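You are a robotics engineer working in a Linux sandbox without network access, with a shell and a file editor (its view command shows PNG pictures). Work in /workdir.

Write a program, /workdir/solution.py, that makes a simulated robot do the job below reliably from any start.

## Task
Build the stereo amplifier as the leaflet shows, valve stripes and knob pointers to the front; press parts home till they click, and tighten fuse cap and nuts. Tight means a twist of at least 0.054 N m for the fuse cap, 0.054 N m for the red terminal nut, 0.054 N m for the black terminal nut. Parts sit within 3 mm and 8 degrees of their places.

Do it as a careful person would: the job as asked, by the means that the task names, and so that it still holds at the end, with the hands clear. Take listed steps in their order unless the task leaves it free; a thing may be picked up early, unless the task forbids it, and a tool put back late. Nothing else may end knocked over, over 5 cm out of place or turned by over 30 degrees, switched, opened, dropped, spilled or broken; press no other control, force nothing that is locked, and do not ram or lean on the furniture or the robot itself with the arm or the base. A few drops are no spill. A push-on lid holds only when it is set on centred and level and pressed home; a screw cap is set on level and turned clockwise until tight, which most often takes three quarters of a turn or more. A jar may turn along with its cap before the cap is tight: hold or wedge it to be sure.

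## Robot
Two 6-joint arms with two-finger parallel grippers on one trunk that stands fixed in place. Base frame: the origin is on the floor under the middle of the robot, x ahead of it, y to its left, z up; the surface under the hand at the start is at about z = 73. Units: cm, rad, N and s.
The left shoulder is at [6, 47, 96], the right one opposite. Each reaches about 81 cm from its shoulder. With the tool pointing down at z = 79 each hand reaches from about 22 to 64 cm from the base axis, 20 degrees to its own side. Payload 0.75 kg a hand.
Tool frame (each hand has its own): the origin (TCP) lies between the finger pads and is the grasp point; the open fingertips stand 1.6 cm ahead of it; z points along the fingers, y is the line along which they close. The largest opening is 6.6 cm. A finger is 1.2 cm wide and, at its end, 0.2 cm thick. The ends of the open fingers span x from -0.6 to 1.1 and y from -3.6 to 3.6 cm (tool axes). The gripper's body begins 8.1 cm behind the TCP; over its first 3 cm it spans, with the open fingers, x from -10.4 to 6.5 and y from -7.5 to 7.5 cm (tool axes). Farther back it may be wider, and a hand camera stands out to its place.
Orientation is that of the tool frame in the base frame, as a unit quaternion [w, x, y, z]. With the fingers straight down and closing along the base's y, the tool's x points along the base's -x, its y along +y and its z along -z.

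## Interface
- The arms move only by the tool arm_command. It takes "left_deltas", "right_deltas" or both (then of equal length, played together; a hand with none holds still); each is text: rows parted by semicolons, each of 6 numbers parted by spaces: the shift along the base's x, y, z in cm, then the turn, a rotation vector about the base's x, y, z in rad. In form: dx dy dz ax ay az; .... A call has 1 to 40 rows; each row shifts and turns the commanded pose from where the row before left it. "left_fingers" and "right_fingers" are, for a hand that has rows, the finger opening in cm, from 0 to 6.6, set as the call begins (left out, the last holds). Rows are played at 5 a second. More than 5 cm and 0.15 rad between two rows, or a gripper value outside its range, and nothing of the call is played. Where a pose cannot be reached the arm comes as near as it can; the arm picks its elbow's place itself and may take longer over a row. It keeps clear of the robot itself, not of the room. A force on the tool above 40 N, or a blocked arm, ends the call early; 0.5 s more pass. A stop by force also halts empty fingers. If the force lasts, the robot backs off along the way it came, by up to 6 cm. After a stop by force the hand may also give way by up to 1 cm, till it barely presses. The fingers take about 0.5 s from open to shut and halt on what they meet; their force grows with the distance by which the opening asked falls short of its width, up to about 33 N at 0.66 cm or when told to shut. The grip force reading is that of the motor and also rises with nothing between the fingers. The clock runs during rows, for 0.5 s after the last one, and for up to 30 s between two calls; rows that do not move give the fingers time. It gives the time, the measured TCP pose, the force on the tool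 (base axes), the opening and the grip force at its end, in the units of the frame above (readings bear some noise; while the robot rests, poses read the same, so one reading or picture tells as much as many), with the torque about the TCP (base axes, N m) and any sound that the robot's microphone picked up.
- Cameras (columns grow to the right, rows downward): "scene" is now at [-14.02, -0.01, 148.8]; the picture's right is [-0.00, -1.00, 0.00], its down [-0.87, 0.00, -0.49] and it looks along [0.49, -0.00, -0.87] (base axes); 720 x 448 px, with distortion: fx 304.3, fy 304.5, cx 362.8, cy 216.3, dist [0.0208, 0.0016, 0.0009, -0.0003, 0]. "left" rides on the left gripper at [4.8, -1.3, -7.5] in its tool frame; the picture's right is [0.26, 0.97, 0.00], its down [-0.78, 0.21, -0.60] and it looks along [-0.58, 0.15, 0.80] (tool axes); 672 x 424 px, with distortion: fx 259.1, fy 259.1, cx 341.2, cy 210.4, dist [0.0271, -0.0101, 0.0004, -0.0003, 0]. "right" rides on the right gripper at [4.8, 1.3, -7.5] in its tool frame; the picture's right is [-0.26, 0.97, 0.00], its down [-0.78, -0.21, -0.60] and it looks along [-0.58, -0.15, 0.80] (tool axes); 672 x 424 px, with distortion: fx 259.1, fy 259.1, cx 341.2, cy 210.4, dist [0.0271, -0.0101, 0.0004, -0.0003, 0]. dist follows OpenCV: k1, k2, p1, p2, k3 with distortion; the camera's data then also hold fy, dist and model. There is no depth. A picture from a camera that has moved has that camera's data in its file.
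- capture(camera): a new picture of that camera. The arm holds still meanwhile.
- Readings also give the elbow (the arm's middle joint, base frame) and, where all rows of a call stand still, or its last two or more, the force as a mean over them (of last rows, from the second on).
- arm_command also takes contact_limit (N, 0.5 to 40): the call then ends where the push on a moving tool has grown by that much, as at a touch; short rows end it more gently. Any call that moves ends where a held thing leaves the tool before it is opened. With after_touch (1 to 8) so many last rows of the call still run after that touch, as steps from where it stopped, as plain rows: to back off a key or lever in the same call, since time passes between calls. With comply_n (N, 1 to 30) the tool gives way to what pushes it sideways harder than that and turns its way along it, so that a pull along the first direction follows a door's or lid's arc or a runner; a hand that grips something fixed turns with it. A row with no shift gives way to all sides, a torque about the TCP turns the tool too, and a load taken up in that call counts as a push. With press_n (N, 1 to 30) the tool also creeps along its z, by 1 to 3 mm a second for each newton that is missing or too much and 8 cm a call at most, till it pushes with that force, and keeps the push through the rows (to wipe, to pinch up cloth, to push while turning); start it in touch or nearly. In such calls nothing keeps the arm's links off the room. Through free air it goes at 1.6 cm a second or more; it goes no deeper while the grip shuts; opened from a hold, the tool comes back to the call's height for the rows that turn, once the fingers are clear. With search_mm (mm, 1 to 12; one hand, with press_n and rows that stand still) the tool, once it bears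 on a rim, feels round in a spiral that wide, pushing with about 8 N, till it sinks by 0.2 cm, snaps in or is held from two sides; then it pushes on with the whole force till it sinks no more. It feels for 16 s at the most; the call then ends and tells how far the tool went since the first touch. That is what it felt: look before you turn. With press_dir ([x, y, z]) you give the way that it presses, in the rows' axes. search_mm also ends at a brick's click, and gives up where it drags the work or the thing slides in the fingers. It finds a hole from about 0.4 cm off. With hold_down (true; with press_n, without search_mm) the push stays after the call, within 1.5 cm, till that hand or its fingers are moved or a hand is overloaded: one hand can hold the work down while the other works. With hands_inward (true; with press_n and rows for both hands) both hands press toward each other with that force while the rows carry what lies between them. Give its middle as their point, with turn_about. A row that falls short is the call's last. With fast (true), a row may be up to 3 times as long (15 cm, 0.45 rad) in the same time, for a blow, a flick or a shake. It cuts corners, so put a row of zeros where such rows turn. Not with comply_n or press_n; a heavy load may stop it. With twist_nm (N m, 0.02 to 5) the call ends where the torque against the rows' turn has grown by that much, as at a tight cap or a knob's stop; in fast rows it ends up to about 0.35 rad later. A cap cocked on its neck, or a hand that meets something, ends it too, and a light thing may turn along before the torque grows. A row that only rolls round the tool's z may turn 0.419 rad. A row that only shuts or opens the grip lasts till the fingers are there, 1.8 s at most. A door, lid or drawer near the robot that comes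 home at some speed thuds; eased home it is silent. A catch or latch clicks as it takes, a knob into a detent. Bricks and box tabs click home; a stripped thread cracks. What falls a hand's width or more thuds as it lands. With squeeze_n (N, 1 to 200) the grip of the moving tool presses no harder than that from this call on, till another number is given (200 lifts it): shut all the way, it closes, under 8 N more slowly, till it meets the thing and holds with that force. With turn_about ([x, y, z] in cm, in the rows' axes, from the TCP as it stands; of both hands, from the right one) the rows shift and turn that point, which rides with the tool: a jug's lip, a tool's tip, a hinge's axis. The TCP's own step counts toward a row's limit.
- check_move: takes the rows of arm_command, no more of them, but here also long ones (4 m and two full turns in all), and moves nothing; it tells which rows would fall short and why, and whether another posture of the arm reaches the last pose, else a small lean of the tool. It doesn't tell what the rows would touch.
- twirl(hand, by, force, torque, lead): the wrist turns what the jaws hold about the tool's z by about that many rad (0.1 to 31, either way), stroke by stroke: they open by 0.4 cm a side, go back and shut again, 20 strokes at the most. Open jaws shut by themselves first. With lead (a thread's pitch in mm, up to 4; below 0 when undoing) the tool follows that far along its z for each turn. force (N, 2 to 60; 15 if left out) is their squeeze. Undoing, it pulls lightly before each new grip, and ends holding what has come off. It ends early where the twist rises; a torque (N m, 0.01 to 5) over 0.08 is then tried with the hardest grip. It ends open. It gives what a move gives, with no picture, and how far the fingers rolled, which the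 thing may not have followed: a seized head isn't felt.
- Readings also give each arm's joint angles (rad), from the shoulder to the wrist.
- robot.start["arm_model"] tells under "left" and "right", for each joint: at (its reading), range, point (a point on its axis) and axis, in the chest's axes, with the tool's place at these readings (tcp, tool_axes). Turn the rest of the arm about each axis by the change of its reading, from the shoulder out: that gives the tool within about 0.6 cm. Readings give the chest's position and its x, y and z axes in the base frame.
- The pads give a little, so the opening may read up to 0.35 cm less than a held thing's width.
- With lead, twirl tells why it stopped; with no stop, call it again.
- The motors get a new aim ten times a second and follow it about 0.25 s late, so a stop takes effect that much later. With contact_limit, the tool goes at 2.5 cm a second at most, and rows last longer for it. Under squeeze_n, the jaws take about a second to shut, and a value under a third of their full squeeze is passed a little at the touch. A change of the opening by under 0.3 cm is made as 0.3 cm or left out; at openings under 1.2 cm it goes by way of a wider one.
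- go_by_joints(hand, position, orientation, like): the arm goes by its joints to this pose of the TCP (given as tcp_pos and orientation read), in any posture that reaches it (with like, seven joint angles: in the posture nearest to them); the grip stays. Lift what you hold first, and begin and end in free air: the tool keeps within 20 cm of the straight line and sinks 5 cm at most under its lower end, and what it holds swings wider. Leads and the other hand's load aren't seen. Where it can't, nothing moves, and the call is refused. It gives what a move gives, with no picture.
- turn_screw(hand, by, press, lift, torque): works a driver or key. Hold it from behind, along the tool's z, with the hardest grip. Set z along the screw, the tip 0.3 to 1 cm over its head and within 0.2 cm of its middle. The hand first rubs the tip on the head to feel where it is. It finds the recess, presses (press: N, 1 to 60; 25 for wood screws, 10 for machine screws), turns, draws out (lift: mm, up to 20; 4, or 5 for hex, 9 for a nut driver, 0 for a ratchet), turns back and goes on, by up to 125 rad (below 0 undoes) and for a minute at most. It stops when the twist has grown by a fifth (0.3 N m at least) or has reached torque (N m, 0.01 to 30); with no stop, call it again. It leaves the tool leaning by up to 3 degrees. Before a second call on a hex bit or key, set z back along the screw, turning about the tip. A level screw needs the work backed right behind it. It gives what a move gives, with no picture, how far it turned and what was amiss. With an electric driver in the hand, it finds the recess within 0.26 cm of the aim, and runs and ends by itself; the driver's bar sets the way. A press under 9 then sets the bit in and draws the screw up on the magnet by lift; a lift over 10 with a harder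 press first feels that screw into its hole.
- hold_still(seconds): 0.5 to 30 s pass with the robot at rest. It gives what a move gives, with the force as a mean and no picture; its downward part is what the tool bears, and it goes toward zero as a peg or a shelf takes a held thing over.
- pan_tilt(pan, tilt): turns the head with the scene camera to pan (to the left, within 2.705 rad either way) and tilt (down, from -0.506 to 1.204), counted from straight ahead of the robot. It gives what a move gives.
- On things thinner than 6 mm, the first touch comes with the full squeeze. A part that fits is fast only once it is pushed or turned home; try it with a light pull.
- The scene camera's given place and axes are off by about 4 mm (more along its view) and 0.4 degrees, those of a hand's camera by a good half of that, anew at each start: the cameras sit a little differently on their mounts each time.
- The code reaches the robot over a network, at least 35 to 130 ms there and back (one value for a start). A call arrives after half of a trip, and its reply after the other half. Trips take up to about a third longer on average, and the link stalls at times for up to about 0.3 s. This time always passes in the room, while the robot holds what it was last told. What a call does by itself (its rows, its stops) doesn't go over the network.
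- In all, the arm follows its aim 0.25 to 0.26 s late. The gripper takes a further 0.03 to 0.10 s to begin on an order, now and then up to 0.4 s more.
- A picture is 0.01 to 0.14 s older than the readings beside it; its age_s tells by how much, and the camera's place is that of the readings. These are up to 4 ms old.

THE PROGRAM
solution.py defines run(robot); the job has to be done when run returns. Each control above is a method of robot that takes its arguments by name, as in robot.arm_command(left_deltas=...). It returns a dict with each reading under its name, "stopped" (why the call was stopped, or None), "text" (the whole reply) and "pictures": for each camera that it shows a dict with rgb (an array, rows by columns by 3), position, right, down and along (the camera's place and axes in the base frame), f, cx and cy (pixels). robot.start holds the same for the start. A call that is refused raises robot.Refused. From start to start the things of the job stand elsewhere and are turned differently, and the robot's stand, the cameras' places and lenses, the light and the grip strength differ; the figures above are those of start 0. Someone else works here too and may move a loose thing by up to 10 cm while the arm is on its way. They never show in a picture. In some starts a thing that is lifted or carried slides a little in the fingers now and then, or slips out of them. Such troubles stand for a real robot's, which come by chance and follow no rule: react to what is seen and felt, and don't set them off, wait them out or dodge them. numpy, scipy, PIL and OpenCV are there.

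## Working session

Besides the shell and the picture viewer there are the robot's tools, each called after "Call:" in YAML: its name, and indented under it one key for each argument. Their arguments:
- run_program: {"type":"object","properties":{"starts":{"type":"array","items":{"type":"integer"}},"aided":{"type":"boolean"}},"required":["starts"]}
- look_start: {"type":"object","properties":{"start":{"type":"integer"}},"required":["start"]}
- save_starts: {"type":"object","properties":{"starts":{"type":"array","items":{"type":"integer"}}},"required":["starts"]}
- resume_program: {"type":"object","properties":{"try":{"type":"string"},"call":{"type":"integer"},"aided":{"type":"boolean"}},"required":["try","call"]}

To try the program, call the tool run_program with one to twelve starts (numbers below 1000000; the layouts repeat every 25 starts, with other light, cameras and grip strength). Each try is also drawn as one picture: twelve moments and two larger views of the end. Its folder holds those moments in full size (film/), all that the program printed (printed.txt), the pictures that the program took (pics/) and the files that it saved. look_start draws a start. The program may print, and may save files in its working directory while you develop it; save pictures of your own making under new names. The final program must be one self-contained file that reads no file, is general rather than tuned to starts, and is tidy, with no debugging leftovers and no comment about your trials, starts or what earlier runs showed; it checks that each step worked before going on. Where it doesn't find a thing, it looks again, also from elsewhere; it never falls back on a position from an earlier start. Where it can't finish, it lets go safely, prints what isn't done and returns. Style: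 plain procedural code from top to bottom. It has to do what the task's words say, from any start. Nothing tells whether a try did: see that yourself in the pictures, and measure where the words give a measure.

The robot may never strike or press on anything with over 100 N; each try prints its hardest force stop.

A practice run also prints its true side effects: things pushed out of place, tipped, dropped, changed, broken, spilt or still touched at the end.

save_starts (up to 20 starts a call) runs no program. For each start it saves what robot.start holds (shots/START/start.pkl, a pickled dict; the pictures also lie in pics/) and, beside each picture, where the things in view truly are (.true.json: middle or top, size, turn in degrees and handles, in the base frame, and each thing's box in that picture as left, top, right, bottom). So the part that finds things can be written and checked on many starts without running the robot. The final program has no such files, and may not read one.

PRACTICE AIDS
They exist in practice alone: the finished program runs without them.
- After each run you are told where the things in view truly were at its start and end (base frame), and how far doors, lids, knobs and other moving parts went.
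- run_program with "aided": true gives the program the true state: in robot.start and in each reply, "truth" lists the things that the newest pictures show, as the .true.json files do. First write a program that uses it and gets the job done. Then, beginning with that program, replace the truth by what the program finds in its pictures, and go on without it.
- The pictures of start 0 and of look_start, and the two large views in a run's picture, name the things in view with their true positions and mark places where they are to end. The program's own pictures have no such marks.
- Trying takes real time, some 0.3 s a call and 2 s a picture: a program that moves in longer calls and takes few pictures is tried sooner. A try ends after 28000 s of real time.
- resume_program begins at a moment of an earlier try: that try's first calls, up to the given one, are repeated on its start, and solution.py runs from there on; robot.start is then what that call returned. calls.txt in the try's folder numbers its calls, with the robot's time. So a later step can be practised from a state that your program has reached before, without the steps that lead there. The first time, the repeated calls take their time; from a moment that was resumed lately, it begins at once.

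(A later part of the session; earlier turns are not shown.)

```bash
cd /workdir && cat src/60_plan.py src/62_inspect.py src/65_handle.py src/67_screw.py
```

```text
# ---------------------------------------------------------------------------
# Choosing grasps. A part that no hand can take straight to its seat is set down
# on the way, turned or within the other hand's reach, and taken anew.
# ---------------------------------------------------------------------------

PITCHES = np.radians([0, 180] + [side * angle for side in (1, -1)
                                 for angle in (15, 25, 35, 45, 53, 60, 68, 90, 115, 127, 135, 150)])
FINGER_GAP = 0.55
TRANSFER_COST = 3.0


def pinch_point(part):
    """The point of the tool at which it pinches a part."""
    return FINGERTIP - Z * min(0.1 + 0.3 * part["radius"], 0.7)


def grasps(part):
    """Poses of the tool in the part's frame, by pitch (camera up if positive) and spin."""
    return np.array([[frame(part["grip"] * Z, rot(spin * Z) @ rot(pitch * Y) @ DOWN) for spin in SPINS]
                     for pitch in PITCHES]) @ frame(-pinch_point(part))


def posture_cost(q):
    cost = 2.0 * np.exp(-np.minimum(q - JOINT_LOW, JOINT_HIGH - q) / 0.22).sum(-1)
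    return np.nan_to_num(cost + 0.03 * np.abs(q[..., 5]) + 0.1 * np.abs(q[..., 3]), nan=np.inf)


def grasp_costs(part, tools, model, rise=2.0, roll=0.05):
    """For each hand and grasp, how awkward it is; infinite if it is out of reach or the hand has no room."""
    costs = np.full((2,) + tools.shape[:2], np.inf, np.float32)
    worth = (np.abs(tools[..., 2, 1]) < roll) & (tools[..., 2, 2] < -0.3)
    if part["symmetry"] == 2:
        worth &= np.arange(len(SPINS)) % 6 == 0
    for k, hand in enumerate(SIDE):
        low, high = (joints_for(hand, frame(z * Z) @ tools[worth], 0.1) for z in (0, rise))
        costs[k][worth] = (posture_cost(low) + posture_cost(high)) / 2
    worth &= np.isfinite(costs).any(0)
    tools = tools[worth]
    balls = SHUT_HAND + 2 * (part["radius"] + FINGER_GAP) * HAND_SPREAD
    spare = room(model, moved_balls(tools, balls), 1.0).min(-1, initial=1.0)
    costs[:, worth] += (np.where(spare > -0.05, 3 * np.exp(-spare.clip(-0.1) / 0.2), np.inf)
                        + 1.5 * (1 + tools[:, 2, 2]) + 8 * tools[:, 2, 1] ** 2)
    return costs


def ways_round(pose, costs, count):
    """A place's poses and grasp costs for so many equal turns of the part about its axis."""
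    return [(pose @ turned(SPINS[k], Z), np.roll(costs, -k, 2)) for k in range(0, len(SPINS), len(SPINS) // count)]


def free_spots(part, model):
    """Well spread places on the mat, in the bench's frame, where there is room for a part."""
    edge = 1.5 + part["top"] / 2
    spots = np.mgrid[MAT_X[0] + edge:4, MAT_Y[0] + edge:MAT_Y[1] - edge].reshape(2, -1).T
    points = apply(WORLD["bench"], np.column_stack([spots, np.full(len(spots), MAT_LEVEL + 0.8)]))
    upright = chosen(model, model["centre"][:, 2] > TABLE_HEIGHT + 1.05)
    spare = room(upright, np.column_stack([points, np.full(len(points), part["radius"])]), 6)
    spare -= 0.005 * np.abs(points[:, 1])
    found = []
    while spare.max() > 0.8 and len(found) < 16:
        found.append(spots[np.argmax(spare)])
        spare[np.linalg.norm(spots - found[-1], axis=1) < 5.5] = 0
    return found


def resting_places(part, model):
    places = []
    for x, y in free_spots(part, model):
        if "standing" in part["rests"]:
            places.append(on_bench((x, y, MAT_LEVEL)))
        if "lying" in part["rests"]:
            places += [on_bench((x, y, MAT_LEVEL + part["radius"]), rot(yaw * Z) @ rot(np.pi / 2 * Y))
                       @ frame(-part["top"] / 2 * Z) for yaw in SPINS[::2]]
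    upright = chosen(model, model["centre"][:, 2] > TABLE_HEIGHT + 1.05)
    body = np.array([(0, side * part["radius"], z, 0.5) for side in (-1, 0, 1)
                     for z in np.linspace(part["foot"], part["top"], 5)])
    places = [pose for pose in places if room(upright, moved_balls(pose, body), 1).min() > 0]
    holes = [on_bench(hole) for name, hole in RACK_HOLES if name == part["name"] and "rack" in part["rests"]]
    return places + [pose for pose in holes if room(parts_model(part), np.r_[pose[:3, 3] + Z, 1][None], 1) > 0]


def plan_transfer(part, seat):
    """The first move on the best way to a seat: its hand, grasp and where it puts the part. None if there is none."""
    model, table = obstacles(part), grasps(part)
    here = grasp_costs(part, part["pose"] @ table, model, roll=0.55)
    at_seat = grasp_costs(part, seat @ table, model, part["rise"] + 1.5)
    if part["fastening"] == "screw":
        at_seat = np.mean([np.roll(at_seat, k, 2) for k in range(5)], 0)
    options = [(pose, costs, True) for pose, costs in ways_round(seat, at_seat, part["symmetry"])]
    onward = np.min([costs for _, costs, _ in options], 0)
    if (here + onward).min() > 1.5 + TRANSFER_COST:
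        rests = [way for pose in resting_places(part, model) for way in ways_round(
            pose, grasp_costs(part, pose @ table, model) + 0.3 * (1 - pose[2, 2]), 4 if part["symmetry"] == 2 else 24)]
        for _ in range(2):
            remaining = [TRANSFER_COST + (costs + onward).min() for _, costs in rests]
            for (_, costs), extra in zip(rests, remaining):
                onward = np.minimum(onward, costs + extra)
        options += [(pose, costs + extra, False) for (pose, costs), extra in zip(rests, remaining)]
    place, costs, last = min(options, key=lambda option: (here + option[1]).min())
    k, pitch, spin = np.unravel_index(np.argmin(here + costs), here.shape)
    cost = (here + costs).min()
    if np.isinf(cost):
        return None
    return {"hand": list(SIDE)[k], "grasp": table[pitch, spin], "place": place, "last": last, "cost": cost}
# ---------------------------------------------------------------------------
# Looking at a part closely, where it rests and in the hand.
# ---------------------------------------------------------------------------

# How far a part may shift and turn in the fingers, about the tool's axes.
GRIP_SPREAD = np.array([0.25, 0.06, 0.25, 0.03, 0.12, 0.03])


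def axis_points(part, shares):
    return apply(part_pose(part), np.outer(shares, Z * part["top"]))


def look_closely(part, views):
    """One more view of a resting part, from a new direction that tells which way round it is."""
    target = middle_of(part)
    distance = 7 + part["top"] + 1.5 * part["radius"]
    eyes = eyes_around(target, (distance, distance + 5), (20, 35, 50, 70))
    ways = unit(eyes - target)
    local = ways @ part["pose"][:3, :3]
    telling = -local[:, 0] if part["name"].endswith("valve") else np.abs(local[:, 2])
    costs = (0.2 * np.linalg.norm(eyes - target, axis=1) - 2.5 * np.minimum(telling, 0.8)
             - 4 * share_seen(obstacles(part), axis_points(part, (0.1, 0.5, 1)), eyes))
    for view in views:
        costs += 3 * np.exp(-np.sum((ways - unit(view["pose"][:3, 3] - target)) ** 2, 1) / 0.4)
    for hand in sorted(SIDE, key=lambda hand: np.linalg.norm(shoulder(hand) - target)):
        go_home(OTHER[hand])
        view = look_from(hand, target, eyes, costs)
        if view:
            return [view]
    return []


def inspect(part):
    """Finds out just how a part rests. Tells whether it is where it was thought to be."""
    views = look_closely(part, [])
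    for _ in range(4 if views else 0):
        views += look_closely(part, views)
        pose, match, margin = resting_pose(part, views)
        log("inspect", part, pose, views, match, margin)
        if match < 0.35:
            return False
        part["pose"] = pose
        if margin > 15:
            break
    return bool(views)


def watch(part):
    """A view of a held part's foot from the free hand, across the holding hand's line of sight."""
    hand, target = part["hand"], part_pose(part)[:3, 3]
    balls = moved_balls(true_tool(hand), SHUT_HAND + ARMS[hand]["opening"] * HAND_SPREAD)
    model = joined([obstacles(part)] + [solid(BALL, ball[:3], [ball[3]] * 3, SHINY) for ball in balls])
    eyes = eyes_around(target, (11, 14, 18, 23), (12, 22, 35, 50))
    own = unit((true_tool(hand) @ camera_mount(hand))[:3, 3] - target)
    points = np.vstack([axis_points(part, (0, 0.25, 0.5)), target + part["radius"] * np.array([X, Y, -X, -Y])])
    costs = (0.2 * np.linalg.norm(eyes - target, axis=1) + 2 * (unit(eyes - target) @ own) ** 2
             - 6 * share_seen(model, points, eyes))
    return look_from(OTHER[hand], target + 0.2 * part["top"] * Z, eyes, costs)


def measure_in_hand(part, views, pitches=(0,), spread=GRIP_SPREAD):
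    """Fits a held part's pose to views taken where the hand now is. Tells whether they show the part."""
    tool = true_tool(part["hand"])
    pivot, others = tool @ frame(pinch_point(part)), joined([WORLD["fixtures"], parts_model(part)])
    pose, match = max((fit_pose(part["model"], views, others, stepped(part_pose(part), pivot, np.r_[0, 0, 0, pitch * Y]),
                                pivot, spread) for pitch in pitches), key=lambda fit: fit[1])
    log("held", part, pose, views, match)
    if match > 0.25:
        part["pose"] = inverse(tool) @ pose
    return match > 0.25
# ---------------------------------------------------------------------------
# Taking, placing and pressing parts.
# ---------------------------------------------------------------------------

def loose_opening(part):
    return min(2 * (part["radius"] + FINGER_GAP), WIDE_OPEN)


def grips(hand, part):
    return -0.45 < ARMS[hand]["opening"] - 2 * part["radius"] < 0.35 and ARMS[hand]["opening"] > 0.25


def clearing_height(part, tool):
    """How far a tool must rise for its fingertips to be above a part."""
    model = placed(part["model"], part_pose(part))
    top = np.max(model["centre"][:, 2] + np.einsum("nj,nj->n", np.abs(model["turn"][:, 2]), model["half"]))
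    return max(top - apply(tool, FINGERTIP)[2], 0) + 0.8


def stairs(height):
    return np.r_[np.arange(height - 0.3, 0.7, -1.5), 0.4, 0]


def pick_up(part, hand, grasp):
    """Takes a part, after a last look that it is still there. Tells whether the hand holds it."""
    arm, point = ARMS[hand], pinch_point(part)
    height = clearing_height(part, part["pose"] @ grasp)
    above = joints_for(hand, shifted(part["pose"] @ grasp, height * Z))
    if not (go_home(OTHER[hand]) and travel(hand, above, loose_opening(part))):
        return False
    views = [take_view(hand)]
    pose, match = fit_pose(part["model"], views, joined([WORLD["fixtures"], parts_model(part)]), part["pose"],
                           frame(middle_of(part)), np.array([0.15, 0.15, 0.03, 0.003, 0.003, 0.03]))
    log("before", part, pose, views, match)
    if match < 0.2:
        return False
    part["pose"] = pose
    miss = lower(hand, point, apply(pose @ grasp, point), stairs(height), 0.08)
    if np.linalg.norm(miss) < 0.5:
        command(hand, [STILL] * 4, fingers=0, squeeze_n=200)
    log("grip", miss, arm["opening"])
    if not grips(hand, part):
        command(hand, [STILL] * 2, fingers=loose_opening(part))
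        lift(hand, height)
        return False
    part.update(pose=inverse(grasp), hand=hand)
    arm["load"] = part
    lift(hand, 4.0)
    return True


def push_down(hand, point, goal, force):
    """Aims the joints so that a point of the tool, kept over its place in a goal pose, pushes straight down."""
    arm = ARMS[hand]
    q = joints_for(hand, shifted(goal, Z * height_over(hand, point, goal)), -0.1)
    lead = arm["slack"].mean(0) - GIVE * point_slopes(hand, point)[:, 2] * force / 100
    lead[1] += np.ptp(arm["slack"][:, 1]) / 2 * (force > 0)
    play(hand, [(arm["q"] if np.isnan(q[0]) or not force else q) + lead], pace=0.2, rest=1)
    log("push", hand, point, goal, force)


def height_over(hand, point, goal):
    return apply(true_tool(hand), point)[2] - apply(goal, point)[2]


def sink(hand, point, goal):
    """Lowers a point of the tool toward its place in a goal pose till it bears on something. Gives the height left."""
    height, stalls = height_over(hand, point, goal), 0
    while height > -0.3 and stalls < 2:
        step = (0.25 if height < 2 else 0.5) + 0.25 * stalls
        shift_to(hand, point, apply(goal, point) + (height - step) * Z, free=False)
        before, height = height, height_over(hand, point, goal)
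        stalls = stalls + 1 if before - height < 0.08 else 0
        log("sink", hand, point, goal, downward_push(hand, point))
    return height


def press_home(hand, point, goal, forces):
    """Pushes harder and harder until something clicks, or the tool is past its goal. Tells whether it clicked."""
    clicks = WORLD["clicks"]
    for force in forces:
        if WORLD["clicks"] > clicks or height_over(hand, point, goal) < -0.7 or ARMS[hand]["force"][2] > 35:
            break
        push_down(hand, point, goal, force)
    push_down(hand, point, goal, 0)
    return WORLD["clicks"] > clicks


def let_go(part):
    hand = part["hand"]
    part.update(pose=part_pose(part), hand=None)
    ARMS[hand]["load"] = None
    command(hand, [STILL] * 3, fingers=loose_opening(part))
    lift(hand, clearing_height(part, true_tool(hand)) + 0.5)


def hover(part, place, height):
    """Joint readings at which a held part stands over a place."""
    return joints_for(part["hand"], shifted(place, height * Z) @ inverse(part["pose"]), 0)


def put(part, place, rise):
    """Lowers a held part onto a place that it enters by the given rise. Tells whether it went in."""
    hand = part["hand"]
    measure_in_hand(part, [take_view(hand)], (-0.3, 0, 0.3))
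    if not travel(hand, hover(part, place, rise + 1.5)):
        return False
    watched = rise and watch(part)
    measure_in_hand(part, [take_view(hand)] + ([watched] if watched else []))
    for attempt in range(3):
        q = hover(part, place, rise + 0.8)
        if np.isnan(q[0]) or not grips(hand, part):
            return False
        drive(hand, [q], pace=0.4, rest=2)
        lower(hand, apply(part["pose"], part["foot"] * Z), apply(place, part["foot"] * Z), (rise + 0.4,), 0.15)
        if watched:
            measure_in_hand(part, [take_view(hand), take_view(OTHER[hand])], spread=0.6 * GRIP_SPREAD)
        point = apply(part["pose"], part["foot"] * Z)
        lower(hand, point, apply(place, part["foot"] * Z), (rise + 0.2,), 0.04)
        log("hover", hand, point, place @ inverse(part["pose"]), 0)
        if sink(hand, point, place @ inverse(part["pose"])) < max(min(rise - 0.3, 0.7), 0.3):
            return True
        lift(hand, 1.0)
    return False


def press_on_top(part):
    """Presses a seated part home with the fingertips on its top. Tells whether it clicked."""
    domed = part["name"].endswith(("valve", "jewel"))
    opening = part["radius"] * (0.8 if domed else 0.9)
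    top = dict(part, radius=opening / 2 - FINGER_GAP, grip=part["top"], symmetry=24)
    tools = part["pose"] @ grasps(top) @ frame(pinch_point(top) - FINGERTIP)
    costs = grasp_costs(top, tools, obstacles(part)) + 6 * (1 + tools[..., 2, 2])
    k, pitch, spin = np.unravel_index(np.argmin(costs), costs.shape)
    hand, goal = list(SIDE)[k], tools[pitch, spin]
    if np.isinf(costs.min()) or not (go_home(OTHER[hand]) and travel(hand, joints_for(hand, shifted(goal, 2 * Z)), opening)):
        return False
    log("top", hand, np.degrees(PITCHES[pitch]))
    lower(hand, FINGERTIP, apply(goal, FINGERTIP), (1.0, 0.5), 0.1)
    sink(hand, FINGERTIP, goal)
    clicked = press_home(hand, FINGERTIP, shifted(goal, -0.5 * Z), (8, 16, 22, 27, 31, 34, 37, 40))
    lift(hand, 3.0)
    return clicked
def screw_down(part):
    table, point = part["pose"] @ grasps(part), pinch_point(part)
    costs = grasp_costs(part, table, obstacles(part)) + 10 * (1 + table[..., 2, 2])
    lengths = (3, 5, 8, 12)
    runs = np.array([np.max([np.roll(costs, k, 2) for k in range(length + 1)], 0) + 20 / length for length in lengths])
    for flat in np.argsort(runs, axis=None)[:np.isfinite(runs).sum()]:
        n, k, pitch, spin = np.unravel_index(flat, runs.shape)
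        hand, tools = list(SIDE)[k], table[pitch, spin - np.arange(lengths[n] + 1)]
        path = joints_for(hand, tools)
        if np.abs(np.diff(path, axis=0)).max() < 0.6:
            break
    else:
        return False
    log("screw", hand, np.degrees(PITCHES[pitch]), lengths[n])
    height = clearing_height(part, tools[0])
    if not (go_home(OTHER[hand]) and travel(hand, joints_for(hand, shifted(tools[0], height * Z)), loose_opening(part))):
        return False
    lower(hand, point, apply(tools[0], point), stairs(height), 0.08)
    for stroke in range(1 + 72 // lengths[n]):
        command(hand, [STILL] * 5, fingers=0, squeeze_n=20)
        twists = []
        for i in range(1, len(path), 2):
            reply = drive(hand, list(path[i:i + 2]))
            twists.append(-np.array(reply[hand + "_torque"]) @ tool_pose(hand, ARMS[hand]["q"])[:3, 2])
            if twists[-1] > 0.16:
                break
        log("stroke", np.array(twists), apply(true_tool(hand), point) - apply(tools[0], point), ARMS[hand]["opening"], ARMS[hand]["force"])
        command(hand, [STILL] * 2, fingers=loose_opening(part))
        if twists[-1] > 0.16:
            break
        drive(hand, list(path[-2::-1]), rest=1)
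        lower(hand, point, apply(tools[0], point), (0,), 0.1)
    lift(hand, height + 1)
    return twists[-1] > 0.16
```

```bash
cd /workdir && for f in L.py x.py e.py main14.py t.py sub.py vf.py s.sh p.sh pl.py ft.py; do echo "#### $f"; cat dev/$f; done; cat solution.py
```

```text
#### L.py
import glob,pickle,sys,os,time
for _f in sorted(glob.glob('/workdir/src/[0-8]*.py')): exec(compile(open(_f).read(),_f,'exec'))
np.set_printoptions(precision=3,suppress=True,linewidth=170)
def rpose(r,h):
    q=r[h+'_orientation']
    return frame(r[h+'_tcp_pos'],Rotation.from_quat([q[1],q[2],q[3],q[0]]).as_matrix())
def rq(r,h): return np.delete(r[h+'_joint angles'],2)
def cpose(c):
    u,_,v=np.linalg.svd(np.column_stack([c['right'],c['down'],c['along']])); return frame(c['position'],u@v)
def grid(im,x0,y0,sc,step=50):
    im=cv2.resize(im,None,fx=sc,fy=sc,interpolation=cv2.INTER_CUBIC)
    for x in range(0,800,step):
        u=int((x-x0+.5)*sc); cv2.line(im,(u,0),(u,8),(0,255,255),1); cv2.putText(im,str(x),(u+2,18),0,.4,(0,255,255))
        for y in range(0,500,step): cv2.drawMarker(im,(u,int((y-y0+.5)*sc)),(0,255,255),0,4)
    for y in range(0,500,step):
        v=int((y-y0+.5)*sc); cv2.putText(im,str(y),(2,v+4),0,.4,(0,255,255))
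    return im
def fq(r,h):
    q0=rq(r,h);q=q0.copy()
    T,P,A=arm_chain(h,q);J=np.c_[np.cross(A,T[:3,3]-P),A].T;Je=(np.cross(A,P[2]-P)*(np.arange(6)<2)[:,None]).T
    w=1/np.repeat([.004,.0006,.0005,.0005,.004],3)
    b=np.r_[difference(rpose(r,h),T),np.zeros(6),r[h+'_elbow']-P[2]];M=np.vstack([J,np.eye(6),Je])
    d=np.linalg.lstsq(M*w[:,None],b*w,rcond=None)[0]
    return q+d
exec(open('/workdir/dev/old.py').read())
def readlog(d):
    d=glob.glob(f'/workdir/runs/{d}')[0];out=[]
    with open(d+'/log.pkl','rb') as f:
        while True:
            try: out.append(pickle.load(f))
            except Exception: return out
def pic(e):
    p=list(e[3]['pictures'].values())[0];return dict(p,rgb=cv2.imdecode(p['rgb'],1))
def tri(pairs):
    A=np.zeros((3,3));b=np.zeros(3)
    for v,p in pairs:
        d=unit(rays(v,p));M=np.eye(3)-np.outer(d,d);A+=M;b+=M@v['pose'][:3,3]
    return np.linalg.solve(A,b)
def draw(v,points,sc=2,col=(255,0,255),im=None):
    if im is None: im=cv2.resize(v['image'].clip(0,255).astype('uint8')[:,:,::-1],None,fx=sc,fy=sc,interpolation=cv2.INTER_CUBIC)
    for p in project(v,points): cv2.circle(im,tuple(((p+.5)*sc*16-8).astype(int)),12,col,-1,cv2.LINE_AA,4)
    return im
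def montage(ims,cols,out='/tmp/m.png'):
    H=max(i.shape[0] for i in ims);W=max(i.shape[1] for i in ims)
    ims=[cv2.copyMakeBorder(np.ascontiguousarray(i),0,H-i.shape[0],0,W-i.shape[1],0) for i in ims]
    cols=min(cols,len(ims))
    while len(ims)%cols: ims.append(ims[0]*0)
    cv2.imwrite(out,np.vstack([np.hstack(ims[i:i+cols]) for i in range(0,len(ims),cols)]))
def restore(d):
    WORLD['bench']=d['bench'];WORLD['fixtures']=placed(bench_model(),d['bench']);WORLD['surroundings']=surroundings_model()
    for h in SIDE: ARMS[h]=dict({'local error':np.eye(4)},load=None,**d['arms'][h])
    WORLD['parts']=[dict(new_part(n,p),hand=h,fitted=f) for n,p,h,f in d['parts']]
    for p in WORLD['parts']:
        if p['hand']: ARMS[p['hand']]['load']=p
def views_of(run,want=None):
    """{call number: view}; restores the world of the last one"""
    log=readlog(run);out={}
    for a,e in zip(log,log[1:]):
        if e[1]=='v' and (want is None or e[0] in want):
            v=make_view(pic(a));d=e[2];restore(d);h=d['hand']
            v.update(hand=h,pose=camera_slopes(h,ARMS[h]['q'])[0]);mark_robot(v)
            v.update(pose=d['pose'],match=d['match'],state=d,n=e[0],truth=a[3].get('truth'),q=ARMS[h]['q']);out[e[0]]=v
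    return out
def crop(v,c,r,size=300,points=None,gain=1,label=None,up=Z):
    """an upright, centred crop of radius r cm round the point c"""
    eye=v['pose'][:3,3];z=unit(c-eye);x=unit(np.cross(z,up));d=np.linalg.norm(c-eye)
    w=dict(pose=frame(eye,np.c_[x,np.cross(z,x),z]),f=np.ones(2)*size/2/r*d,centre=np.ones(2)*(size-1)/2)
    g=np.mgrid[:size,:size].T.astype(float);m=project(v,eye+10*rays(w,g)).astype('f4')
    im=cv2.remap(v['image'],m,None,cv2.INTER_CUBIC).clip(0,255)
    im=np.ascontiguousarray((255*(im/255)**(1/gain)).astype('uint8')[:,:,::-1])
    for P,col in zip(points or [],((255,0,255),(0,255,0),(0,255,255))):
        for p in project(w,P): cv2.circle(im,tuple((p*16).astype(int)),8,col,-1,cv2.LINE_AA,4)
    cv2.putText(im,str(v.get('n','') if label is None else label),(2,12),0,.4,(0,255,255));return im
def closeups(name):
    C=[c for c in pickle.load(open('/tmp/close.pkl','rb')) if any(n in c['name'] for n in name.split('|'))]
    for c in C:
        for v in c['views']: v['image']=v['image'].astype('f4')
    return C
#### x.py
import os
os.environ['OMP_NUM_THREADS']='1';os.environ['OPENBLAS_NUM_THREADS']='1'
import L
from L import *
cv2.setNumThreads(1)
DOWN=np.diag([-1.,1,-1])
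def rv(*a): return rot(np.radians(a))
class Rec:
    """records every call; pictures are kept as PNG bytes"""
    def __init__(s,robot):
        s.robot=robot; s.start=robot.start; s.Refused=robot.Refused; s.n=0; s.f=open('log.pkl','wb'); s.put('start',{},robot.start); s.truth=robot.start.get('truth'); s.all_truth=[]
    def put(s,name,k,r):
        r=dict(r); r['pictures']={c:dict(p,rgb=cv2.imencode('.png',p['rgb'],[16,1])[1]) for c,p in r.get('pictures',{}).items()}
        pickle.dump((s.n,name,k,r),s.f); s.f.flush()
    def note(s,name,data): pickle.dump((s.n,name,data,{}),s.f); s.f.flush()
    def __getattr__(s,name):
        def f(**k):
            r=getattr(s.robot,name)(**k); s.n+=1; s.put(name,k,r); s.last=r; s.t=r.get('t') or s.__dict__.get('t',0)
            if r.get('truth'): s.truth=r['truth'];s.all_truth+=r['truth']
            x=[l for l in r['text'].split('\n') if not l.startswith(('left_','right_','t:','chest','head','left joints','right joints','taken','stops so far'))]
            if x: print(f'   [{s.n}]',x)
            return r
        return f
_take=L.take_view
def take_view(h):
    v=_take(h);R=WORLD['robot'];v['n']=R.n
    R.note('v',dict(pose=v['pose'],hand=h,match=v['match'],bench=WORLD['bench'],arms={k:{x:a[x] for x in ('q','opening','errors','stated mount','local error')} for k,a in ARMS.items()},
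        parts=[(p['name'],p['pose'],p['hand'],p['fitted']) for p in WORLD['parts']]))
    return v
L.take_view=take_view
#### e.py
from x import *
from t import *
def start_no(): return int(os.getcwd().split('start')[-1].split('_')[0])
def f1(a,n=1): return '['+' '.join(('%.'+str(n)+'f')%v for v in np.ravel(a))+']'
def log(tag,*a):
    R=WORLD['robot']
    if tag in ('inspect','held','before','seated'):
        part,pose,views=a[:3];d=difference(pose,part_pose(part))
        R.note('fit',dict(tag=tag,name=part['name'],pose=pose,guess=part_pose(part),views=[v['n'] for v in views],match=a[3],index=[p is part for p in WORLD['parts']].index(True)))
        print(' ',R.n,tag,[v['n'] for v in views],f1([v['match'] for v in views],2),'d',f1(d[:3]*10),f1(np.degrees(d[3:]),0),f1(a[3:],2))
    elif tag in ('sink','push','hover'):
        h,p,goal,f=a;T=true_tool(h)
        print('   ',R.n,tag,f1((apply(T,p)-apply(goal,p))*10),f1(np.degrees(difference(T,goal)[3:])),'%.0f'%f,'F',f1(ARMS[h]['force'],0))
    else: print(' ',R.n,tag,*[f1(x,2) if isinstance(x,np.ndarray) else '%.2f'%x if isinstance(x,float) else x for x in a])
L.log=log
def truth_line(part):
    R=WORLD['robot'];c=[x for x in R.truth or [] if x['name']==part['name']]
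    if not c: return 'no truth'
    t=min(c,key=lambda x:np.linalg.norm(x['centre']-middle_of(part)-WORLD['off']));return f"TRUE {f1(t['centre']-WORLD['bench'][:3,3]+WORLD['off'])} yaw {t['yaw']} tilt {t['tilt']} z {f1(np.array(t['foot_top_z'])-79.2)}"
def begin(robot):
    """calibration, survey, and parts from the truth"""
    sys.stdout=open('out.txt','w',1);R=Rec(robot);s=start_no()%25
    set_up_arms(R);find_bench();off=WORLD['off']=WORLD['bench'][:3,3]-stand(s)
    T=truth_of(s);WORLD['parts']=[new_part(x['name'],shifted(true_pose(x),off)) for x in T]
    calibrate_arms();views=survey_views(20,(60,75));R.note('survey',[v['n'] for v in views])
    if s==5: R.all_truth.append(dict(name='pilot lamp jewel',centre=[44.8,-39.4,73.9],yaw=-29,tilt=90))
    for x in R.all_truth:
        if x['name'] not in [t['name'] for t in T]: T.append(x);WORLD['parts'].append(new_part(x['name'],shifted(true_pose(x),off)))
    for p in WORLD['parts']:
        if p['name'] in ('fuse cap','output transformer','pilot lamp jewel','black terminal nut') and p['pose'][2,2]<.99:
            m=middle_of(p);V=sorted([v for v in views if in_sight(v,project(v,m))],key=lambda v:np.linalg.norm(v['pose'][:3,3]-m))[:3];oth=joined([WORLD['fixtures'],parts_model(p)])
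            if V: p['pose']=max([fit_pose(chosen(p['model'],[0]),V,oth,stepped(p['pose'],frame(m),np.r_[0,0,0,0,0,a]),frame(m),RESTING_SPREAD) for a in np.arange(0,3.1 if p['symmetry']>2 else 1.5,.5)],key=lambda a:a[1])[0]
    print('parts',len(WORLD['parts']));return R
#### main14.py
import sys; sys.path.insert(0,'/workdir/dev')
from e import *
import traceback
def step(name,seat):
    R=WORLD['robot'];seat=on_bench(seat)
    c=[p for p in WORLD['parts'] if p['name']==name and not p['fitted']]
    if not c: return
    part=min(c,key=lambda p:np.linalg.norm(p['pose'][:3,3]-seat[:3,3]))
    for i in range(4):
        if not inspect(part): return
        print('  ',truth_line(part))
        move=plan_transfer(part,seat)
        if not move: print('  no plan');return
        h=move['hand'];print('  plan',h,'%.0f'%pitch_of(move['grasp']),move['last'],'%.1f'%move['cost'])
        if not pick_up(part,h,move['grasp']): print('  pick failed');continue
        ok=put(part,move['place'],part['rise'] if move['last'] or 'rack' in part['rests'] else 0)
        point,goal=apply(part['pose'],part['foot']*Z),move['place']@inverse(part['pose'])
        if not ok:
            print('  PUT FAILED');sink(h,point,goal)
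        clicked=press_home(h,point,goal,(6,12,17,22,26) if ok and move['last'] and part['fastening']=='click' else (3,))
        let_go(part)
        if move['last']: break
    else: return
    part['fitted']=True
    take_view(OTHER[h]);print('  clicked',clicked,truth_line(part))
    if not ok: return
    part['pose']=move['place']
    if part['fastening']=='click' and not clicked: print('  clicked on top',press_on_top(part));look_closely(part,[]);print('  ',truth_line(part))
    if part['fastening']=='screw': print('  screwed',screw_down(part));look_closely(part,[]);print('  ',truth_line(part))
def run(robot):
    R=begin(robot)
    for name,seat in STEPS:
        print('==',name,R.n,'t',R.t,'cpu %.0f'%time.process_time())
        try: step(name,seat)
        except Exception: traceback.print_exc(file=sys.stdout)
        for h in SIDE:
            if ARMS[h]['load']: let_go(ARMS[h]['load'])
    for h in SIDE: go_home(h)
#### t.py
"""worlds from the truth files"""
from L import *
import json
def stand(s):
    t=truth_of(s);f=[x for x in t if x['name']=='cartridge fuse'][0]['centre'];return np.array([f[0]-7.3,f[1]+35.5,79.2])
def truth_of(s):
    t={}
    for f in glob.glob(f'/workdir/shots/{s}/pics/*.true.json'):
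        for x in json.load(open(f))['things']: t[(x['name'],tuple(x['centre']))]=x
    return list(t.values())
def true_pose(x,flip=0):
    k=KINDS[x['name']];R=rot(np.radians(x['yaw']+90)*Z)
    if x['tilt']>5: R=rot(np.radians(x['yaw']+90+180*flip)*Z)@rot(np.radians(x['tilt'] if x['name']!='output transformer' or x['tilt']<40 else 90)*Y)
    return frame(x['centre'],R)@frame(-Z*(k['top']+k['foot'])/2)
def set_bench(c):
    WORLD['bench']=frame(c);WORLD['fixtures']=placed(bench_model(),WORLD['bench']);WORLD['surroundings']=surroundings_model()
def world(s,flip=0):
    import types
    set_up_arms(types.SimpleNamespace(start=pickle.load(open(f'/workdir/shots/{s}/start.pkl','rb'))))
    set_bench(stand(s));WORLD['parts']=[new_part(x['name'],true_pose(x,flip)) for x in truth_of(s)]
def pitch_of(g): return np.degrees(np.arctan2(g[2,0],-g[2,2]))
if __name__=='__main__':
  for s in map(int,sys.argv[1:]):
    world(s,s%2);o=[];t=time.time()
    for name,seat in STEPS:
        c=[(plan_transfer(p,on_bench(seat)),p) for p in WORLD['parts'] if p['name']==name and not p['fitted']]
        if not c: continue
        pl,p=min(c,key=lambda a:a[0]['cost'] if a[0] else 1e9);w=name.split()[-1][:5]+(':%.0f'%pl['cost'] if pl else ':NONE')
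        for i in range(5):
            if not pl: break
            w+=' %s%.0f'%(pl['hand'][0].upper(),pitch_of(pl['grasp']));p['pose']=pl['place']
            if pl['last']: break
            pl=plan_transfer(p,on_bench(seat))
        p.update(pose=on_bench(seat),fitted=True);o.append(w)
    print(s,stand(s)[0],'%.0fs'%(time.time()-t),' | '.join(o))
#### sub.py
def sub(f,a,b,n=1):
    f='/workdir/src/'+f if '/' not in f else f
    import glob;f=glob.glob(f+'*')[0]
    s=open(f).read();assert a in s,(f,a);open(f,'w').write(s.replace(a,b) if n==0 else s.replace(a,b,n))
def fn(f,name,text):
    """replaces a whole function"""
    import glob,re;f=glob.glob('/workdir/src/'+f+'*')[0];s=open(f).read()
    i=s.index('def '+name+'(');m=re.search(r'\n\n\n\S',s[i:]);j=i+m.start()+3 if m else len(s)
    open(f,'w').write((s[:i]+(text.strip('\n')+'\n\n\n' if text else '')+s[j:]).rstrip('\n')+'\n')
#### vf.py
"""vf.py run size n[,n..]: the fits logged at these calls; 'f' after a number shows whole pictures"""
from L import *
run=sys.argv[1];size=int(sys.argv[2]);lg=readlog(run);ims=[]
F={e[0]:e[2] for e in lg if e[1]=='fit'};ns=[(int(a.rstrip('f')),a.endswith('f')) for a in sys.argv[3:]]
V=views_of(run,{v for n,_ in ns for v in (F[n]['views'] if n in F else [n])})
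for n,full in ns:
    for k in (F[n]['views'] if n in F else [n]):
        v=V[k];restore(v['state']);P=[]
        if n in F:
            f=F[n];part=WORLD['parts'][f['index']];P=part_edges(v,placed(part['model'],f['pose']),joined([WORLD['fixtures'],parts_model(part)]))['point']
        B=outline(v,WORLD['fixtures'],parts_model())['point']
        if full or n not in F:
            im=draw(v,B,size/424,(0,255,0));im=draw(v,P,size/424,im=im) if len(P) else im;cv2.putText(im,str(k),(2,12),0,.4,(0,255,255));ims.append(im)
        else: ims.append(crop(v,apply(f['pose'],Z*part['top']*.3),part['top']*.55+1.5,size,[P,B],1.3))
montage(ims,max(1,1600//max(i.shape[1] for i in ims)))
#### s.sh
#!/bin/bash
# short summary of a run's log
grep -v -E "^ +[0-9]+ (sink|push|hover|held|before|inspect|stroke|grip)" /workdir/runs/$1/out.txt | sed -e 's/  */ /g' -e "s/\['heard: a* *//" -e "s/'\]//" -e 's/ yaw / y/' -e 's/\.0 tilt /,t/' | awk '/^==/{printf "\n"} {printf "%s;", $0}' | cut -c1-${2:-420}
#### p.sh
#!/bin/bash
# p.sh run from to : log lines of these calls
awk -v a=$2 -v b=$3 '{n=$1; gsub(/[\[\]]/,"",n); if (n+0>0) c=n+0; if (c>=a && c<=b) print}' /workdir/runs/$1/out.txt | sed -e 's/  */ /g' | cut -c1-${4:-100}
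#### pl.py
from L import *
def rows_of(t): return np.array([r.split() for r in t.split(';')],float)
def history(run):
    log=readlog(run);H={h:[] for h in SIDE};P={}
    for h in SIDE: q=read_joints(log[0][3],h);P[h]=tool_pose(h,q+usual_slack(h,q).mean(0))
    for n,name,k,r in log:
        if name!='arm_command': continue
        for h in SIDE:
            if h+'_deltas' in k:
                R=rows_of(k[h+'_deltas'])
                for row in R: P[h]=nudged(P[h],row)
                q=fq(r,h)
                if r['stopped'] or 'out of reach' in r['text']: P[h]=tool_pose(h,q);print('reset',n)
                T,p,a=arm_chain(h,q);J=np.c_[np.cross(a,T[:3,3]-p)/100,a]
                w=np.r_[r[h+'_force'],r[h+'_torque']]
                H[h].append(dict(n=n,h=h,aim=inverse_kinematics(h,P[h],0,-1),q=q,tau=-J@w,w=w,J=J,rows=R,op=r[h+'_opening']))
    return H
if __name__=='__main__':
    D={r:history(r) for r in sys.argv[1:]};pickle.dump(D,open('/tmp/H.pkl','wb'))
#### ft.py
"""resting_pose on the close-ups"""
from x import *
rng=np.random.default_rng(1);ims=[];out={}
for name in sys.argv[1:]:
  for c in closeups(name)[:8]:
    restore(c['views'][0]['state']);me=[q for q in WORLD['parts'] if np.allclose(q['pose'],c['pose'])][0];oth=joined([WORLD['fixtures'],parts_model(me)])
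    mid=Z*me['top']/2;t=time.time();V=c['views'];g=c['pose']
    if 'cap' in name and 'capa' not in name: g=nudged(g@frame(mid),[0,0,0,0,0,np.pi/2])@frame(-mid)
    if 'trans' in name: g=max([fit_pose(chosen(me['model'],[0]),V,oth,nudged(g@frame(mid),[0,0,0,0,0,a])@frame(-mid),frame(apply(g,mid)),RESTING_SPREAD) for a in (0,.52,1.04)],key=lambda a:a[1])[0]
    G=[g] if me['symmetry']==2 or (me['symmetry']==1 and g[2,2]>.9) else [g,flipped(me,g)]
    P,m,mg=resting_pose(me,V,G);t=time.time()-t;o=''
    for sel in ([0,1],[2,3],[0,3]):
        P2,m2,mg2=resting_pose(me,[V[i%len(V)] for i in sel],G);a=np.degrees(np.linalg.norm(difference(P,P2)[3:]) if me['symmetry']==1 else np.arccos(np.clip(P[:3,2]@P2[:3,2],-1,1)));o+=' | %.2f %5.1f %4.0f'%(m2,mg2,a)
    print('%2d'%c['start'],c['name'][-10:],'%.2f %5.1f'%(m,mg),o,'z %.2f tilt %.1f yaw %.0f'%(P[2,3] if P[2,2]>.9 else apply(P,mid)[2],np.degrees(np.arccos(P[2,2])),np.degrees(np.arctan2(P[1,0],P[0,0]))-90),'%.1fs'%t)
    v=max(V,key=lambda v:abs(unit(v['pose'][:3,3]-P[:3,3])@P[:3,2]) if me['symmetry']>1 else -unit(v['pose'][:3,3]-P[:3,3])@P[:3,0])
    ims.append(crop(v,apply(P,mid),me['top']*.6+.8,200,[part_edges(v,placed(me['model'],P),oth)['point'][::2]],1.3))
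montage(ims,8)
import sys; sys.path.insert(0,'/workdir/dev')
from e import *
def run(robot):
    sys.stdout=open('out.txt','w',1);R=Rec(robot);set_up_arms(R);h='left';a=ARMS[h]
    drive('right',[home_joints('right')])
    drive(h,[np.array([.764,.45,1.011,.231,1.137,2.3])],rest=6)
    def step(j,d,holds=3,still=0):
        q0=fq(R.last,h);aim=a['aim'].copy();aim[j]+=d*1e-3
        o=[fq(play(h,[aim],rest=still),h)-q0]
        for i in range(holds): o.append(fq(R.hold_still(seconds=.5),h)-q0)
        o=np.array(o)*1e3;return '%+d:'%d+','.join('%.1f'%x for x in o[:,j])+'(%.0f)'%np.abs(np.delete(o[-1],j)).max()
    for j,big in ((2,40),(1,60),(4,25),(0,15),(3,25)):
        print(j,*[step(j,d) for d in (big,10,5,-big,-10)])
        print('  ',*[step(j,d,0,5) for d in [-2]*6+[big/8]*8+[2]*6])
```

```bash
cd /workdir && cat runs/015_start5/out.txt; dev/s.sh 014_start5 | head -30
```

```text
2 +40:24.8,27.2,27.2,27.2(11) +10:2.1,2.1,2.1,2.3(1) +5:6.3,6.5,6.5,6.5(0) -40:-21.9,-22.2,-22.2,-22.2(6) -10:-20.2,-23.8,-23.8,-23.8(7)
   -2:-3.6(7) -2:0.1(2) -2:0.0(0) -2:-0.7(5) -2:0.1(1) -2:-6.6(3) +5:1.7(5) +5:0.4(4) +5:3.2(2) +5:10.6(2) +5:-0.1(2) +5:11.3(5) +5:0.9(1) +5:5.7(6) +2:1.8(1) +2:0.0(0) +2:2.2(1) +2:0.4(0) +2:9.4(3) +2:-0.4(0)
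1 +60:47.3,48.8,48.8,48.8(3) +10:9.9,9.9,9.9,9.9(1) +5:11.7,11.7,11.7,11.7(3) -60:-25.6,-25.6,-25.6,-25.6(7) -10:-5.0,-5.1,-5.1,-5.1(7)
   -2:-9.2(7) -2:0.0(0) -2:-0.1(1) -2:-0.1(4) -2:-0.1(7) -2:-0.2(4) +7:0.0(2) +7:-0.0(3) +7:-0.1(3) +7:-0.0(1) +7:0.4(7) +7:5.8(2) +7:5.9(3) +7:3.8(4) +2:0.2(3) +2:1.5(4) +2:1.7(3) +2:7.8(7) +2:0.1(0) +2:0.0(0)
4 +25:18.7,26.0,26.0,26.0(3) +10:1.3,1.3,1.3,1.3(0) +5:10.4,12.9,12.9,12.9(2) -25:-14.3,-14.5,-14.5,-14.5(1) -10:-10.7,-11.0,-11.0,-11.0(3)
   -2:-8.4(1) -2:0.0(0) -2:0.0(0) -2:-0.7(4) -2:0.0(0) -2:-5.4(2) +3:1.5(2) +3:-2.5(0) +3:5.2(0) +3:0.0(0) +3:2.8(1) +3:0.4(0) +3:0.9(3) +3:5.8(2) +2:0.0(0) +2:1.4(4) +2:0.0(1) +2:4.4(2) +2:5.8(1) +2:0.0(0)
0 +15:10.5,10.6,10.6,10.6(6) +10:11.6,11.6,11.6,11.6(2) +5:5.3,5.3,5.3,5.3(2) -15:-7.3,-7.4,-7.4,-7.4(2) -10:-12.9,-13.3,-13.3,-13.3(3)
   -2:-3.6(3) -2:-1.3(1) -2:-0.3(8) -2:-1.3(2) -2:-4.5(4) -2:-1.7(3) +1:-0.0(1) +1:0.0(1) +1:0.0(0) +1:1.8(2) +1:-0.0(4) +1:4.0(4) +1:-0.0(0) +1:2.0(2) +2:2.8(3) +2:0.5(5) +2:3.0(3) +2:1.2(1) +2:0.4(3) +2:4.5(4)
3 +25:23.1,23.7,23.7,23.8(2) +10:3.8,1.1,1.1,1.1(5) +5:12.1,12.0,12.0,12.0(4) -25:-22.6,-23.2,-23.2,-23.2(3) -10:-2.4,-2.4,-2.4,-2.4(1)
   -2:-3.8(1) -2:0.0(0) -2:-1.9(1) -2:0.2(3) -2:0.0(0) -2:-5.8(1) +3:-1.1(0) +3:-0.2(0) +3:4.3(0) +3:-1.4(4) +3:-2.2(2) +3:13.8(4) +3:0.0(0) +3:-0.2(1) +2:5.5(1) +2:0.0(0) +2:0.0(0) +2:5.1(0) +2:0.1(0) +2:5.6(1)
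parts 18;
== cartridge fuse 63 t 151.7 cpu 11; TRUE [7.3 -35.5 -3.6] y-90,t0 z [-5.2 -2.0]; plan right -25 True 1.4; PUT FAILED; clicked False TRUE [-6.4 0.0 1.6] y-134,t0 z [0.0 3.2];
== fuse cap 151 t 247.9 cpu 14; no truth; plan right -90 False 8.9; no truth; plan left -68 True 4.1; clicked False no truth; 224 screw left 0.00 12; screwed True; TRUE [-6.4 0.0 2.4] y-121,t0 z [1.1 3.6];
== pilot lamp jewel 277 t 447.9 cpu 21; no truth; no plan;
== red terminal nut 282 t 465.7 cpu 22; TRUE [-14.0 -16.5 -4.4] y143,t0 z [-5.2 -3.6]; plan left 0 True 1.4; clicked False TRUE [-1.8 15.0 2.1] y112,t0 z [1.3 2.9]; 320 screw left 0.00 12; screwed False; TRUE [-1.8 15.0 1.8] y-51,t0 z [1.0 2.6];
== black terminal nut 405 t 678.0 cpu 25; TRUE [3.8 -49.6 -5.4] y51,t0 z [-6.2 -4.6]; plan right 0 False 4.9; TRUE [-15.2 -9.3 -4.4] y-123,t0 z [-5.2 -3.6]; plan left 0 True 0.8; clicked False TRUE [-6.4 15.0 2.1] y8,t0 z [1.3 2.9]; 468 screw left 0.00 12; screwed False; TRUE [-6.3 15.0 1.8] y-157,t0 z [1.0 2.6];
== pointer knob 555 t 932.2 cpu 31; TRUE [-10.6 25.5 -4.2] y-145,t0 z [-5.2 -3.1]; plan left 15 True 1.0; [598] snap; clicked True TRUE [-5.9 -9.8 1.4] y-90,t0 z [0.3 2.4];
== pointer knob 602 t 994.6 cpu 34; TRUE [-10.6 33.5 -4.2] y-50,t0 z [-5.2 -3.1]; plan left 15 True 0.8; [640] snap; clicked True TRUE [-5.9 9.8 1.4] y-91,t0 z [0.3 2.4];
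== output transformer 644 t 1052.9 cpu 37; TRUE [-14.9 13.9 -2.6] y4,t90 z [-5.2 0.0]; no plan;
== output transformer 649 t 1069.7 cpu 38; TRUE [-14.9 13.9 -2.6] y4,t90 z [-5.2 0.0]; no plan;
== smoothing capacitor 653 t 1079.1 cpu 40; TRUE [-1.6 22.5 -2.3] y-90,t0 z [-5.2 0.6]; plan left 15 True 1.1; PUT FAILED; clicked False TRUE [7.1 -8.5 2.7] y11,t76 z [0.0 5.4];
== smoothing capacitor 719 t 1158.8 cpu 44; TRUE [-1.6 29.0 -2.3] y-90,t0 z [-5.2 0.6]; plan left 15 True 0.5; [781] snap; clicked True TRUE [7.1 7.0 2.9] y-1,t0 z [0.0 5.8];
== small driver valve 785 t 1241.2 cpu 47; TRUE [7.4 -23.0 -1.9] y-75,t0 z [-4.7 0.9]; plan right -35 True 2.7; PUT FAILED; clicked False TRUE [-2.4 5.5 3.5] y-91,t4 z [0.6 6.4];
== small driver valve 855 t 1337.2 cpu 52; TRUE [7.4 -29.5 -1.9] y-120,t0 z [-4.7 0.9]; plan right -15 True 1.2; PUT FAILED; clicked False TRUE [-2.5 -5.3 3.5] y-90,t1 z [0.7 6.3];
== valve shield 926 t 1430.4 cpu 58; TRUE [2.1 -22.5 -3.8] y-18,t90 z [-5.3 -2.2]; plan right -90 False 7.2; TRUE [-3.8 -30.2 -3.8] y-120,t90 z [-5.6 -2.1]; plan right -60 True 2.6; [1010] snap; clicked True TRUE [-2.5 5.3 3.2] y-135,t0 z [0.1 6.4];
== valve shield 1013 t 1552.4 cpu 64; TRUE [2.9 -34.1 -3.8] y22,t90 z [-5.6 -2.1]; no plan;
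== output valve 1018 t 1564.6 cpu 67; TRUE [7.4 31.5 -0.3] y-55,t0 z [-5.0 4.4]; plan left -15 True 0.9; PUT FAILED; clicked False TRUE [-11.5 -28.4 -3.7] y62,t91 z [-5.6 -1.8];
== rectifier valve 1090 t 1658.2 cpu 71; TRUE [7.4 24.0 0.2] y-70,t0 z [-5.0 5.4]; plan left 0 True 0.4; [1126] snap; clicked True TRUE [0.1 0.0 5.3] y-91,t0 z [0.2 10.5];
== output valve 1130 t 1719.8 cpu 79; TRUE [7.4 39.0 -0.3] y-115,t0 z [-5.0 4.4]; plan left 0 True 0.3; clicked False TRUE [0.1 10.5 5.0] y-90,t0 z [0.3 9.6]; 1196 top left 0.00; [1206] snap; clicked on top True; TRUE [0.1 10.5 4.8] y-89,t0 z [0.2 9.5];
```

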